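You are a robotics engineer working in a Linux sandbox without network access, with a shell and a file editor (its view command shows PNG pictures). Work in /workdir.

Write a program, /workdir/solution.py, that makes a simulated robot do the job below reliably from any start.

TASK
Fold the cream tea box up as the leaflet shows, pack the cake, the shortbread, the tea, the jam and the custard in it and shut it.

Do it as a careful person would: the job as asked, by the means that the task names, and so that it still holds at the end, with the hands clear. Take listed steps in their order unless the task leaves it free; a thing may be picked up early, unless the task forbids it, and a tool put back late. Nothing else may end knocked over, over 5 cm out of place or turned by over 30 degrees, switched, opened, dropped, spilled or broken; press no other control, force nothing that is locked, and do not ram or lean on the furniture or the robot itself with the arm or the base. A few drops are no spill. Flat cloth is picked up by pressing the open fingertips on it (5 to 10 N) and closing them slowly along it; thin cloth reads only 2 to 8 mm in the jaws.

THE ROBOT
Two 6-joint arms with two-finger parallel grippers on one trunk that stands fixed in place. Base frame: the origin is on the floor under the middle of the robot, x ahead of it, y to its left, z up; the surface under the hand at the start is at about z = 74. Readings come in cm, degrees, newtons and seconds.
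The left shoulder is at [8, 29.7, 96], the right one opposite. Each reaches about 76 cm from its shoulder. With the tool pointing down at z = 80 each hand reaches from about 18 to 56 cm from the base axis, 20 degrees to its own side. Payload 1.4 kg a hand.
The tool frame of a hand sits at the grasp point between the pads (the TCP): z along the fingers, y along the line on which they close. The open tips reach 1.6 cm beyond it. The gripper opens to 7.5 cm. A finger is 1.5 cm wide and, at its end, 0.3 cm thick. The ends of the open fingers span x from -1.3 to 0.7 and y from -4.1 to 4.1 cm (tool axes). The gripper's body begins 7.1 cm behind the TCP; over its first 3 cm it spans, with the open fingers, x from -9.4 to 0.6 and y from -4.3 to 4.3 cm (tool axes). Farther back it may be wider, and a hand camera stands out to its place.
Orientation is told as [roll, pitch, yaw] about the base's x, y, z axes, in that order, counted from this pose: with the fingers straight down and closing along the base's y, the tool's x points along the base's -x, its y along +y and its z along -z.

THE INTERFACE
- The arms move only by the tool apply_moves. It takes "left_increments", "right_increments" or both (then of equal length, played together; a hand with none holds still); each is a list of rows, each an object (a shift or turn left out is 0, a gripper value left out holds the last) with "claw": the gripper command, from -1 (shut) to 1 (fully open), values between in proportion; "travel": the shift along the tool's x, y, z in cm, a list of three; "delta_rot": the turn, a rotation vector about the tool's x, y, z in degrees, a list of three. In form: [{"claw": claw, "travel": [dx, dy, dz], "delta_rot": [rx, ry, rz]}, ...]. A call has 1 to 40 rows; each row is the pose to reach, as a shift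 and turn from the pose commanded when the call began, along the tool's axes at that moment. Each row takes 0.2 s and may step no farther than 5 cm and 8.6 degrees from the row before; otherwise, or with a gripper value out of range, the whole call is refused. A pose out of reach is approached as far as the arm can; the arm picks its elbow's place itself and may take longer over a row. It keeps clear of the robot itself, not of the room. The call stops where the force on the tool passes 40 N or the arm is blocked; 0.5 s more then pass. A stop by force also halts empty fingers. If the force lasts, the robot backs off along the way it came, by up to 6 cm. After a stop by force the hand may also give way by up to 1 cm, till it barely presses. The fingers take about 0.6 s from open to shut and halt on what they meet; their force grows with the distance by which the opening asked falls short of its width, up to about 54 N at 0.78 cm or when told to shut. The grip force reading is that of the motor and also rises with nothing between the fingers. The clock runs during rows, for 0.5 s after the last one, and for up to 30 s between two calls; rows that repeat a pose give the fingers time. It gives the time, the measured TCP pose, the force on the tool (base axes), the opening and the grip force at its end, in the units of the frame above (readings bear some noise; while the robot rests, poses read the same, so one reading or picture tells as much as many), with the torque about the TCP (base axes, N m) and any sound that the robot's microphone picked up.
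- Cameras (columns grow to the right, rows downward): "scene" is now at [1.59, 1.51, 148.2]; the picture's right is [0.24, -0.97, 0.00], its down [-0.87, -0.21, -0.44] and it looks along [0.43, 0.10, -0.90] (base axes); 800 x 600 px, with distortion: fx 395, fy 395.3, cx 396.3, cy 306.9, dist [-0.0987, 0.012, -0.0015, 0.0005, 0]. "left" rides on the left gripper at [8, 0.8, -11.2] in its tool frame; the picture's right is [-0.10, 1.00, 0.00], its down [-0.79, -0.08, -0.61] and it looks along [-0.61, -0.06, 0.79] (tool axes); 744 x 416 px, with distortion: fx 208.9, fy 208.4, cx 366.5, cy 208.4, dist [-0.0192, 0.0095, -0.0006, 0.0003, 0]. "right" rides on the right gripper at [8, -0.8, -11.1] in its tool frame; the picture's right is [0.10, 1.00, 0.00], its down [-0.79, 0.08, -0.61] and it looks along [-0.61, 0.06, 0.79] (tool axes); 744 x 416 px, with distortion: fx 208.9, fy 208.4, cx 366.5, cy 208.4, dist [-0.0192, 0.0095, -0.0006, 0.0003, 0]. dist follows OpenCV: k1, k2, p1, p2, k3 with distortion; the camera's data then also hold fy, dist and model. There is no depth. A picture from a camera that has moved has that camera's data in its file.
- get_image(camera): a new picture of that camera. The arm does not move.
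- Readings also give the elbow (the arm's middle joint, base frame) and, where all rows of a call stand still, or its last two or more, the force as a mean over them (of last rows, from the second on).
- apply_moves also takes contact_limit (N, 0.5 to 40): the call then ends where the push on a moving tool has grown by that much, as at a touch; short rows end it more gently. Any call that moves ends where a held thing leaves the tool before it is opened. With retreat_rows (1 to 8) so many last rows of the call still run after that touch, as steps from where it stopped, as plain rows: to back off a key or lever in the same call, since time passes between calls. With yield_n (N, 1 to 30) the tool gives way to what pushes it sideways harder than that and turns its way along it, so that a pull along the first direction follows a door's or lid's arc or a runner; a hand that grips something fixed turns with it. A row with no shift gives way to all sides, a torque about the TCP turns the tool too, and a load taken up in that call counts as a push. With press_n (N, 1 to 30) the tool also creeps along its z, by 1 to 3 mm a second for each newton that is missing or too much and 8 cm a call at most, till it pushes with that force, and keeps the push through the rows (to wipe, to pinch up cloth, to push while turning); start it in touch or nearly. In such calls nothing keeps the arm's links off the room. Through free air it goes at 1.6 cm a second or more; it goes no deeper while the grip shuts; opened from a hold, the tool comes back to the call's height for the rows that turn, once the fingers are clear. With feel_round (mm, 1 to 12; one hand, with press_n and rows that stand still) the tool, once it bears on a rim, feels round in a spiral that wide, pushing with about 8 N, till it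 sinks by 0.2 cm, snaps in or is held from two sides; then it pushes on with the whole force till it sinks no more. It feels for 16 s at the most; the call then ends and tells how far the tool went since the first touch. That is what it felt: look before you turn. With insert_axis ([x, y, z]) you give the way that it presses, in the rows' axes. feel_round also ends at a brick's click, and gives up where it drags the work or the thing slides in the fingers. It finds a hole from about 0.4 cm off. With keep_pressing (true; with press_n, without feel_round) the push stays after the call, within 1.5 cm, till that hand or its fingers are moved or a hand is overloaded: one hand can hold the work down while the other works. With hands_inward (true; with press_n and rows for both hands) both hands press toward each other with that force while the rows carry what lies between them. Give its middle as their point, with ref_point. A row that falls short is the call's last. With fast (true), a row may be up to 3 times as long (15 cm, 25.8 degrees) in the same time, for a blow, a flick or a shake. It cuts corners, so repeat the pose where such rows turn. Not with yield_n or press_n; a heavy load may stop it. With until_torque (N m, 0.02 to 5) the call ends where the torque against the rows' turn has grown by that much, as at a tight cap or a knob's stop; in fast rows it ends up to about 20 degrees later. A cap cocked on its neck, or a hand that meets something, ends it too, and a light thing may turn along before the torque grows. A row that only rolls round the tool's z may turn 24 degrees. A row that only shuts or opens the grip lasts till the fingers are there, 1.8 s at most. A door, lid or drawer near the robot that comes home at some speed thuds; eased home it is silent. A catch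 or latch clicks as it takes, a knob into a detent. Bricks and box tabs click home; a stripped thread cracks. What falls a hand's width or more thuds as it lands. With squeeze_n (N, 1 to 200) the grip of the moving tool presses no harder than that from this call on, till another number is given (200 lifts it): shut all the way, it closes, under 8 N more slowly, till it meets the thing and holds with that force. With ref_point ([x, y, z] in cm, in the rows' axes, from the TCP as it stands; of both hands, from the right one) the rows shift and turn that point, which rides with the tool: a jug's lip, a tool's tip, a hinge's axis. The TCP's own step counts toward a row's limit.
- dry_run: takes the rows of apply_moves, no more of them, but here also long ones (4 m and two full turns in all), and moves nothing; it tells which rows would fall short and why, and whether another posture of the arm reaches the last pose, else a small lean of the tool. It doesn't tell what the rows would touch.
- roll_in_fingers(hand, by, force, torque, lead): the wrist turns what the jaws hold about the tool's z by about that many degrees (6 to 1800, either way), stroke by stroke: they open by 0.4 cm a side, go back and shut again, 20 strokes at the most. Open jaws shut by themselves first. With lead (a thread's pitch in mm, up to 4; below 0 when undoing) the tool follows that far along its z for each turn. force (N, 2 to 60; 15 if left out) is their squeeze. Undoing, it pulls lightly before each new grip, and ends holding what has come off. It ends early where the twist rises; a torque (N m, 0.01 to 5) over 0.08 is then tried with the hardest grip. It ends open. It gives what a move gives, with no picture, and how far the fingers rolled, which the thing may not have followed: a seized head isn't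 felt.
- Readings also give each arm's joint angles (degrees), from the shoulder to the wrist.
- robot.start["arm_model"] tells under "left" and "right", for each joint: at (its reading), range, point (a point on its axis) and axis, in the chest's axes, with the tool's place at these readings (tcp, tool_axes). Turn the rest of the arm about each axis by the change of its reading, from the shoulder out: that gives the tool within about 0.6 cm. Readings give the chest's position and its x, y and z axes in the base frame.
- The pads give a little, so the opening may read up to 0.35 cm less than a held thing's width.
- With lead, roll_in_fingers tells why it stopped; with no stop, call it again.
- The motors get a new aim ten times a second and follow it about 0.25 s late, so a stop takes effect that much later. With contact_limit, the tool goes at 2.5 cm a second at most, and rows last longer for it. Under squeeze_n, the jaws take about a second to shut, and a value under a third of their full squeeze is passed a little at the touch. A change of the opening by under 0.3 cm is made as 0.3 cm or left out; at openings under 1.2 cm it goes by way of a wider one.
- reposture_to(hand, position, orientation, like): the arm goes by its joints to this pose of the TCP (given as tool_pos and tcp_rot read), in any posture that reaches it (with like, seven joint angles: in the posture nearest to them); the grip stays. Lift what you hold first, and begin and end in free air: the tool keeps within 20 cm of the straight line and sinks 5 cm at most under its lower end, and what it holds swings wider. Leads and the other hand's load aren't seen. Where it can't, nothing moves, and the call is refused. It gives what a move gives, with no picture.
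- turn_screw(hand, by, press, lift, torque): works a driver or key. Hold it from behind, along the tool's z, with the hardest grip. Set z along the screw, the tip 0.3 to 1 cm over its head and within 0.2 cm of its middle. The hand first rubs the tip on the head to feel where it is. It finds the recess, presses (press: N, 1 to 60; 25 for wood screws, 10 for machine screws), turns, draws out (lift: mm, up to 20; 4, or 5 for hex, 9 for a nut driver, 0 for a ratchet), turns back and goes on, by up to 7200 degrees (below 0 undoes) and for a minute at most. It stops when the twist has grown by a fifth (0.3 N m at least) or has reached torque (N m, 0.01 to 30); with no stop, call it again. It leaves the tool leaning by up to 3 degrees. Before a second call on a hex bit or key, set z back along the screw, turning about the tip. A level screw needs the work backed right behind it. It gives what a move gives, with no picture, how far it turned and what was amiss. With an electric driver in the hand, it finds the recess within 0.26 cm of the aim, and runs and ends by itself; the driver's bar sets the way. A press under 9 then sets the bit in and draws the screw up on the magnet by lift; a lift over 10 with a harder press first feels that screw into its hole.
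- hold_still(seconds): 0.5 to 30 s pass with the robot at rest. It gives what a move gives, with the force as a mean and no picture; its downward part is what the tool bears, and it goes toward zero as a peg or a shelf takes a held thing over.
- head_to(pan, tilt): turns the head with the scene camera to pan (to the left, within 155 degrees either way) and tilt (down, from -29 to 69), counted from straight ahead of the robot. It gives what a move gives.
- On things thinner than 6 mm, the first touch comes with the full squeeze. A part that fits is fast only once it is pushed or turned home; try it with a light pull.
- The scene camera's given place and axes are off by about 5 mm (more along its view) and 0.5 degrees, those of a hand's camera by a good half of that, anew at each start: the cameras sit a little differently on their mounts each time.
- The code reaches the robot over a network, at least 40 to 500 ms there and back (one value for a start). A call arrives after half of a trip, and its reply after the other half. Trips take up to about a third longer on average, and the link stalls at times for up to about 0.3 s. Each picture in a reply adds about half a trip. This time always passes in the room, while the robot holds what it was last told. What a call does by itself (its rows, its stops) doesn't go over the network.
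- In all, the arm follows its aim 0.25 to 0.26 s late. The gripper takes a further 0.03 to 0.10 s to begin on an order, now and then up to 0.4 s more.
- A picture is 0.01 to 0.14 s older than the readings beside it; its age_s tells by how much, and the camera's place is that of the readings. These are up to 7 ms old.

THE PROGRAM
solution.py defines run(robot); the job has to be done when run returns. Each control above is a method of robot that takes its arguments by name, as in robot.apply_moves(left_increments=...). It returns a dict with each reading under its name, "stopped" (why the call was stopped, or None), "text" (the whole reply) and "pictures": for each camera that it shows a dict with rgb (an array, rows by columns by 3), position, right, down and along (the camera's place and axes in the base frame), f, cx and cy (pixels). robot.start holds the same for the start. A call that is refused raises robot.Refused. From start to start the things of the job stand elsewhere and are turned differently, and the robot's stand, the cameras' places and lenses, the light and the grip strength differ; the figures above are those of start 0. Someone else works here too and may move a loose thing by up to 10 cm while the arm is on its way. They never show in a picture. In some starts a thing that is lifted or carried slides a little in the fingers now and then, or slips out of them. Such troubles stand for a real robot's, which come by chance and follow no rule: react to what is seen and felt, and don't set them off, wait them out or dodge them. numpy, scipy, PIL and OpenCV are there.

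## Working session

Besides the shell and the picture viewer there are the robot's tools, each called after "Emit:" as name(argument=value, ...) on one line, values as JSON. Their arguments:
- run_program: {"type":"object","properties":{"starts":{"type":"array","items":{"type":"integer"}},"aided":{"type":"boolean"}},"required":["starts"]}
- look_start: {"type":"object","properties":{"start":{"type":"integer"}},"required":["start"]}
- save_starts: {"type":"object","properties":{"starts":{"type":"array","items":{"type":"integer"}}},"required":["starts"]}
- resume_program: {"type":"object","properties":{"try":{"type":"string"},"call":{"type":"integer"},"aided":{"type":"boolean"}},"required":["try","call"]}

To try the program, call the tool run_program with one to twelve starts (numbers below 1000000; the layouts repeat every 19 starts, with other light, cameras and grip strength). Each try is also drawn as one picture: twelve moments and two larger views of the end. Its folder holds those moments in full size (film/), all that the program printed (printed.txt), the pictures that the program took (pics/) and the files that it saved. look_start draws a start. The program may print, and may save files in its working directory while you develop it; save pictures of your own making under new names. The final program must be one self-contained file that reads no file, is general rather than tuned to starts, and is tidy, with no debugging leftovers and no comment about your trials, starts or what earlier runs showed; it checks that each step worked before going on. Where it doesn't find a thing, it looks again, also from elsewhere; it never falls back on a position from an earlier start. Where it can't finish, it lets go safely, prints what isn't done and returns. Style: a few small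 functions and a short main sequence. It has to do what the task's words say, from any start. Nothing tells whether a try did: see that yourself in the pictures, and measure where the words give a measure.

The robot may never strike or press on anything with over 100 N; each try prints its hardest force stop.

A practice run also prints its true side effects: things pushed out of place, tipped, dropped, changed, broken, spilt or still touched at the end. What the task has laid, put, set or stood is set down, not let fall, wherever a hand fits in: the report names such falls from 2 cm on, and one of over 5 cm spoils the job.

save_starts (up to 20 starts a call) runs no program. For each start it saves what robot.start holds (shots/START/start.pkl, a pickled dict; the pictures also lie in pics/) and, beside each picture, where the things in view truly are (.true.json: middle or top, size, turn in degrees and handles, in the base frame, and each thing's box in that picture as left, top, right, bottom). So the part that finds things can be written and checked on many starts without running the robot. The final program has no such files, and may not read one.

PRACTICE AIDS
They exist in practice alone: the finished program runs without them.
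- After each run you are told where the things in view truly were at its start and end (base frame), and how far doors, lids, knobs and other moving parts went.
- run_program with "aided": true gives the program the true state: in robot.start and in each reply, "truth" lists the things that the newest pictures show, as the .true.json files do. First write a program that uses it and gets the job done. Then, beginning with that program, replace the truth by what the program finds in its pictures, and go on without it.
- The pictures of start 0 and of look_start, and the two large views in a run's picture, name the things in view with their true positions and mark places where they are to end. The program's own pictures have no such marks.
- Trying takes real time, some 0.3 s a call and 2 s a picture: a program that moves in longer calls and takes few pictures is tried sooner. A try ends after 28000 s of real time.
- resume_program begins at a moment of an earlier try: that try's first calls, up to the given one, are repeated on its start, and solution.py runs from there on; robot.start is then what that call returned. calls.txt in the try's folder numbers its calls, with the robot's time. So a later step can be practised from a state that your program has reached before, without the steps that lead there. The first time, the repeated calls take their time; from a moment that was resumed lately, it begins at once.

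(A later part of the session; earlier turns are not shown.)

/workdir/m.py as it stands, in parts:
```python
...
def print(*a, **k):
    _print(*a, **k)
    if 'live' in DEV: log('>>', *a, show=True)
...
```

View /workdir/v/shut97.png

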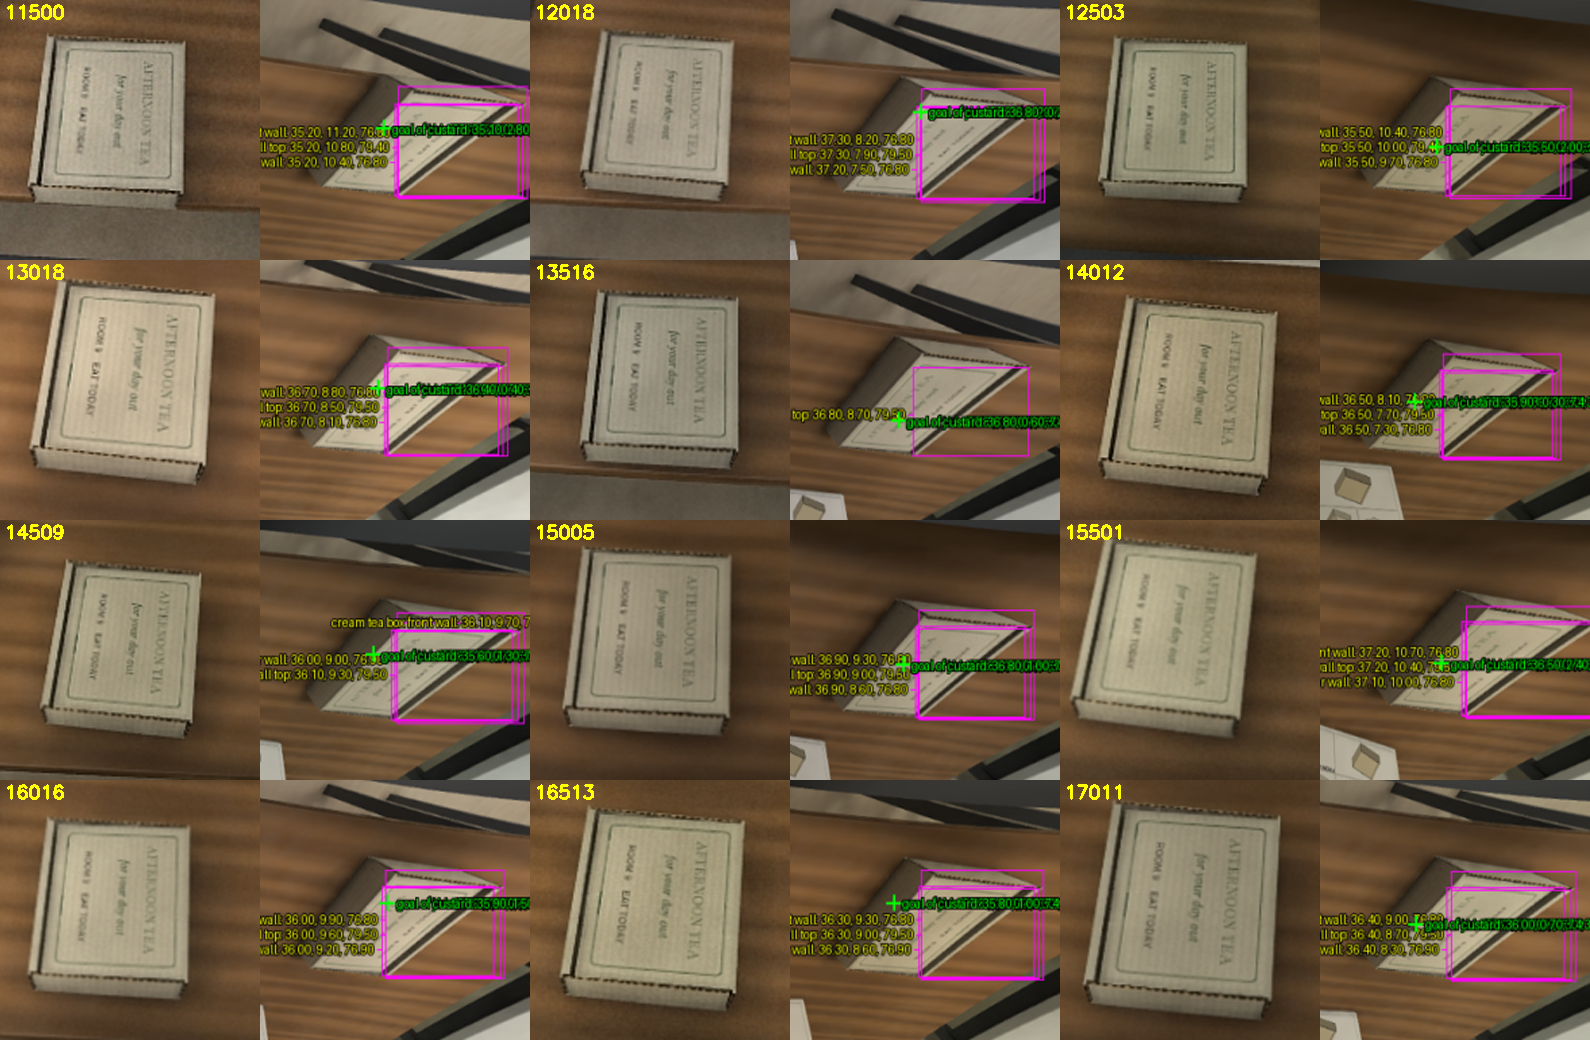

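```bash
cd /workdir && cat > t52.py <<'E'
import cv2,glob,os,numpy as np
num=lambda f:int(os.path.basename(f).split('_')[0])
rows=[]
for s in (13516,15501,16016,16513):
    d=f'runs/097_start{s}'
    P=sorted(glob.glob(d+'/pics/*.png'),key=num)
    for i in range(3,len(P)-2):
        if 'left' in P[i] and 'scene' in P[i+1] and 3<num(P[i+1])-num(P[i])<9 and 1<num(P[i])-num(P[i-1])<9 and (num(P[i])<135 or (s==15501 and num(P[i])>690 and num(P[i])<790)):
            b=[f for f in P[:i] if 'scene' in f]
            b=b[-2] if s==15501 else b[-1]
            print(s,os.path.basename(b),os.path.basename(P[i]),os.path.basename(P[i+1]))
            crop=lambda f:cv2.resize(cv2.imread(f)[210:400,190:470],(380,258),interpolation=cv2.INTER_CUBIC)
            c=np.hstack([crop(b),cv2.resize(cv2.imread(P[i]),(461,258)),crop(P[i+1])])
            cv2.putText(c,f'{s} {num(P[i])}',(4,18),0,.6,(0,255,255),2); rows.append(c)
cv2.imwrite('v/moved97.png',np.vstack(rows))
E
python3 t52.py; for s in 15005 15501 16016; do echo $s; grep -B1 hold_still runs/097_start$s/calls.txt | awk '/apply|get/{t=$2} /hold/{printf "call %s (%.0f s)  ", $1, $2-t}'; echo; done
```

```text
13516 056_scene.png 060_left.png 065_scene.png
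15501 722_scene.png 729_left.png 733_scene.png
16016 031_scene.png 037_left.png 042_scene.png
16513 085_scene.png 092_left.png 097_scene.png
15005
call 214 (31 s)  call 279 (31 s)  call 298 (11 s)  call 316 (11 s)  call 337 (4 s)  call 357 (5 s)  call 375 (4 s)  call 515 (16 s)  call 569 (16 s)  
15501
call 243 (31 s)  call 299 (30 s)  call 315 (11 s)  call 333 (11 s)  call 353 (4 s)  call 375 (5 s)  call 395 (4 s)  call 530 (16 s)  call 593 (16 s)  call 617 (16 s)  
16016
call 242 (31 s)  call 311 (30 s)  call 328 (11 s)  call 345 (11 s)  call 368 (5 s)  call 389 (5 s)  call 408 (4 s)  call 606 (16 s)  call 680 (16 s)  call 809 (4 s)  
```

View /workdir/v/moved97.png

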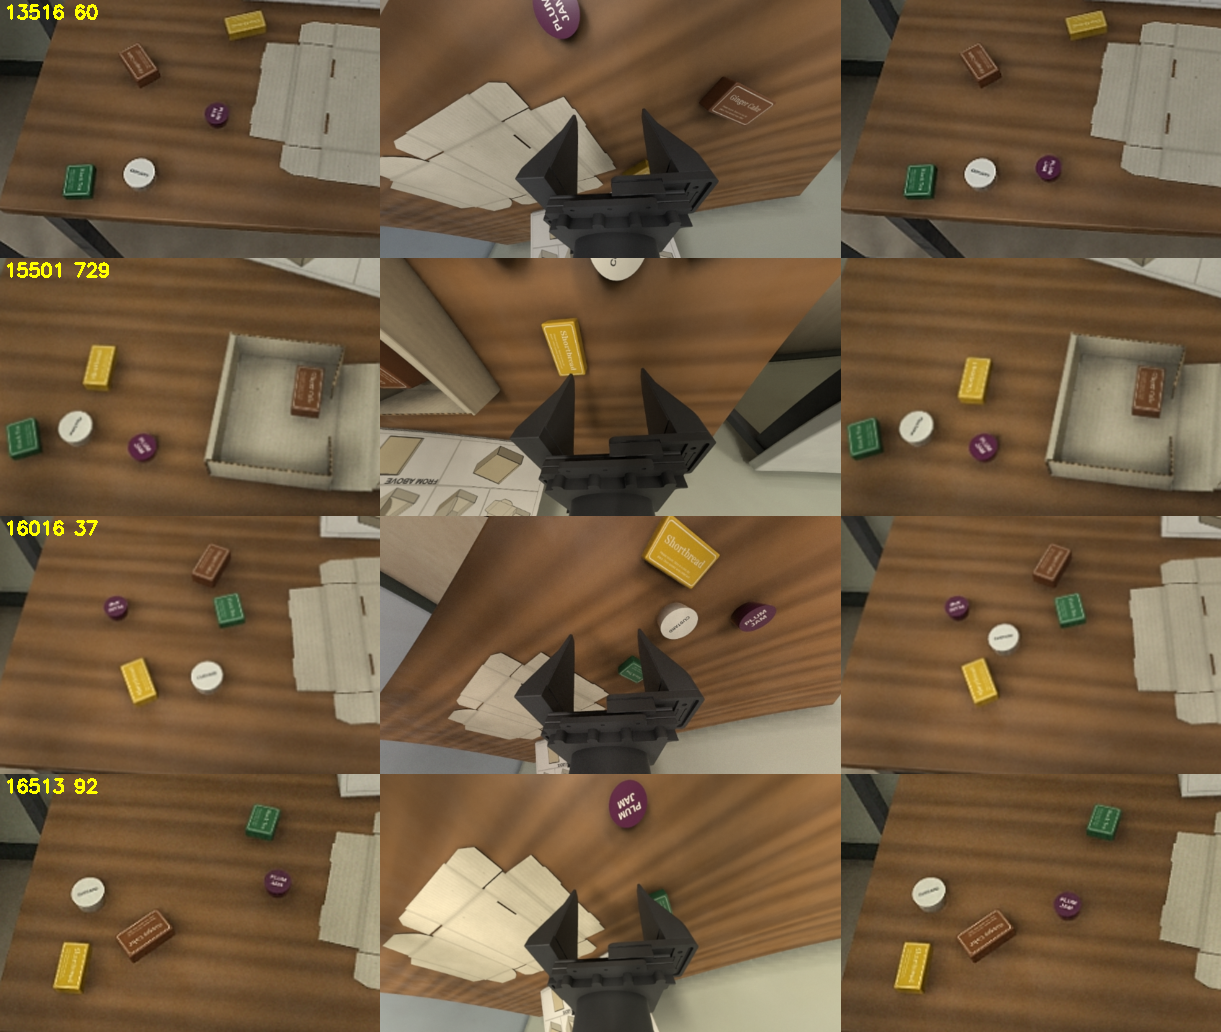

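```bash
cd /workdir && python3 - <<'E'
import cv2,glob,os,numpy as np
num=lambda f:int(os.path.basename(f).split('_')[0])
P=[f for f in sorted(glob.glob('runs/097_start16016/pics/*.png'),key=num) if 740<num(f)<865]
print([os.path.basename(f) for f in P])
S=[f for f in P if 'scene' in f]
S=[f for i,f in enumerate(S) if i==0 or num(f)-num(S[i-1])>12]
cells=[]
for f in S:
    c=cv2.resize(cv2.imread(f)[230:400,230:470],(310,220),interpolation=cv2.INTER_CUBIC); cv2.putText(c,str(num(f)),(4,18),0,.6,(0,255,255),2); cells.append(c)
cv2.imwrite('v/p16016.png',np.hstack(cells))
E
cmp solution.py runs/097_start17011/solution.py && echo "solution.py is the tested file"; grep -n "^import\|^from" solution.py; grep -n "#" solution.py
```

```text
['742_scene.png', '744_scene.png', '745_left.png', '749_left.png', '783_scene.png', '785_scene.png', '787_scene.png', '788_left.png', '793_left.png', '809_scene.png', '811_scene.png', '813_scene.png', '814_left.png', '820_left.png', '836_scene.png', '838_scene.png', '840_scene.png', '841_left.png', '845_left.png', '862_scene.png', '864_scene.png']
solution.py is the tested file
6:import functools
7:import itertools
8:import re
9:from typing import NamedTuple
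11:import cv2
12:import numpy as np
13:from scipy.spatial.transform import Rotation
35:# ---------------------------------------------------------------- geometry
131:# ---------------------------------------------------------------- the blank
222:# ---------------------------------------------------------------- cameras
355:# ---------------------------------------------------------------- what is known of the scene
640:# ---------------------------------------------------------------- the treats
733:# ---------------------------------------------------------------- motion
982:# ---------------------------------------------------------------- looking and getting ready
1144:            drag_box(rig, np.add(goal, [0, -4]))  # card that only turns slips under the fingers
1158:# ---------------------------------------------------------------- moving treats
1299:        if way.axes[2, 2] > -0.85:  # from so low down, this camera judges distance worse than the head's
1454:# ---------------------------------------------------------------- folding
1822:# ---------------------------------------------------------------- packing and shutting
1923:# ---------------------------------------------------------------- the job
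```

View /workdir/v/p16016.png

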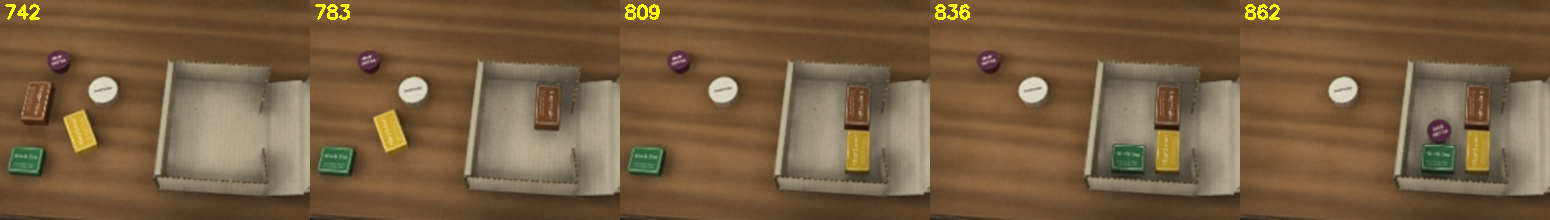

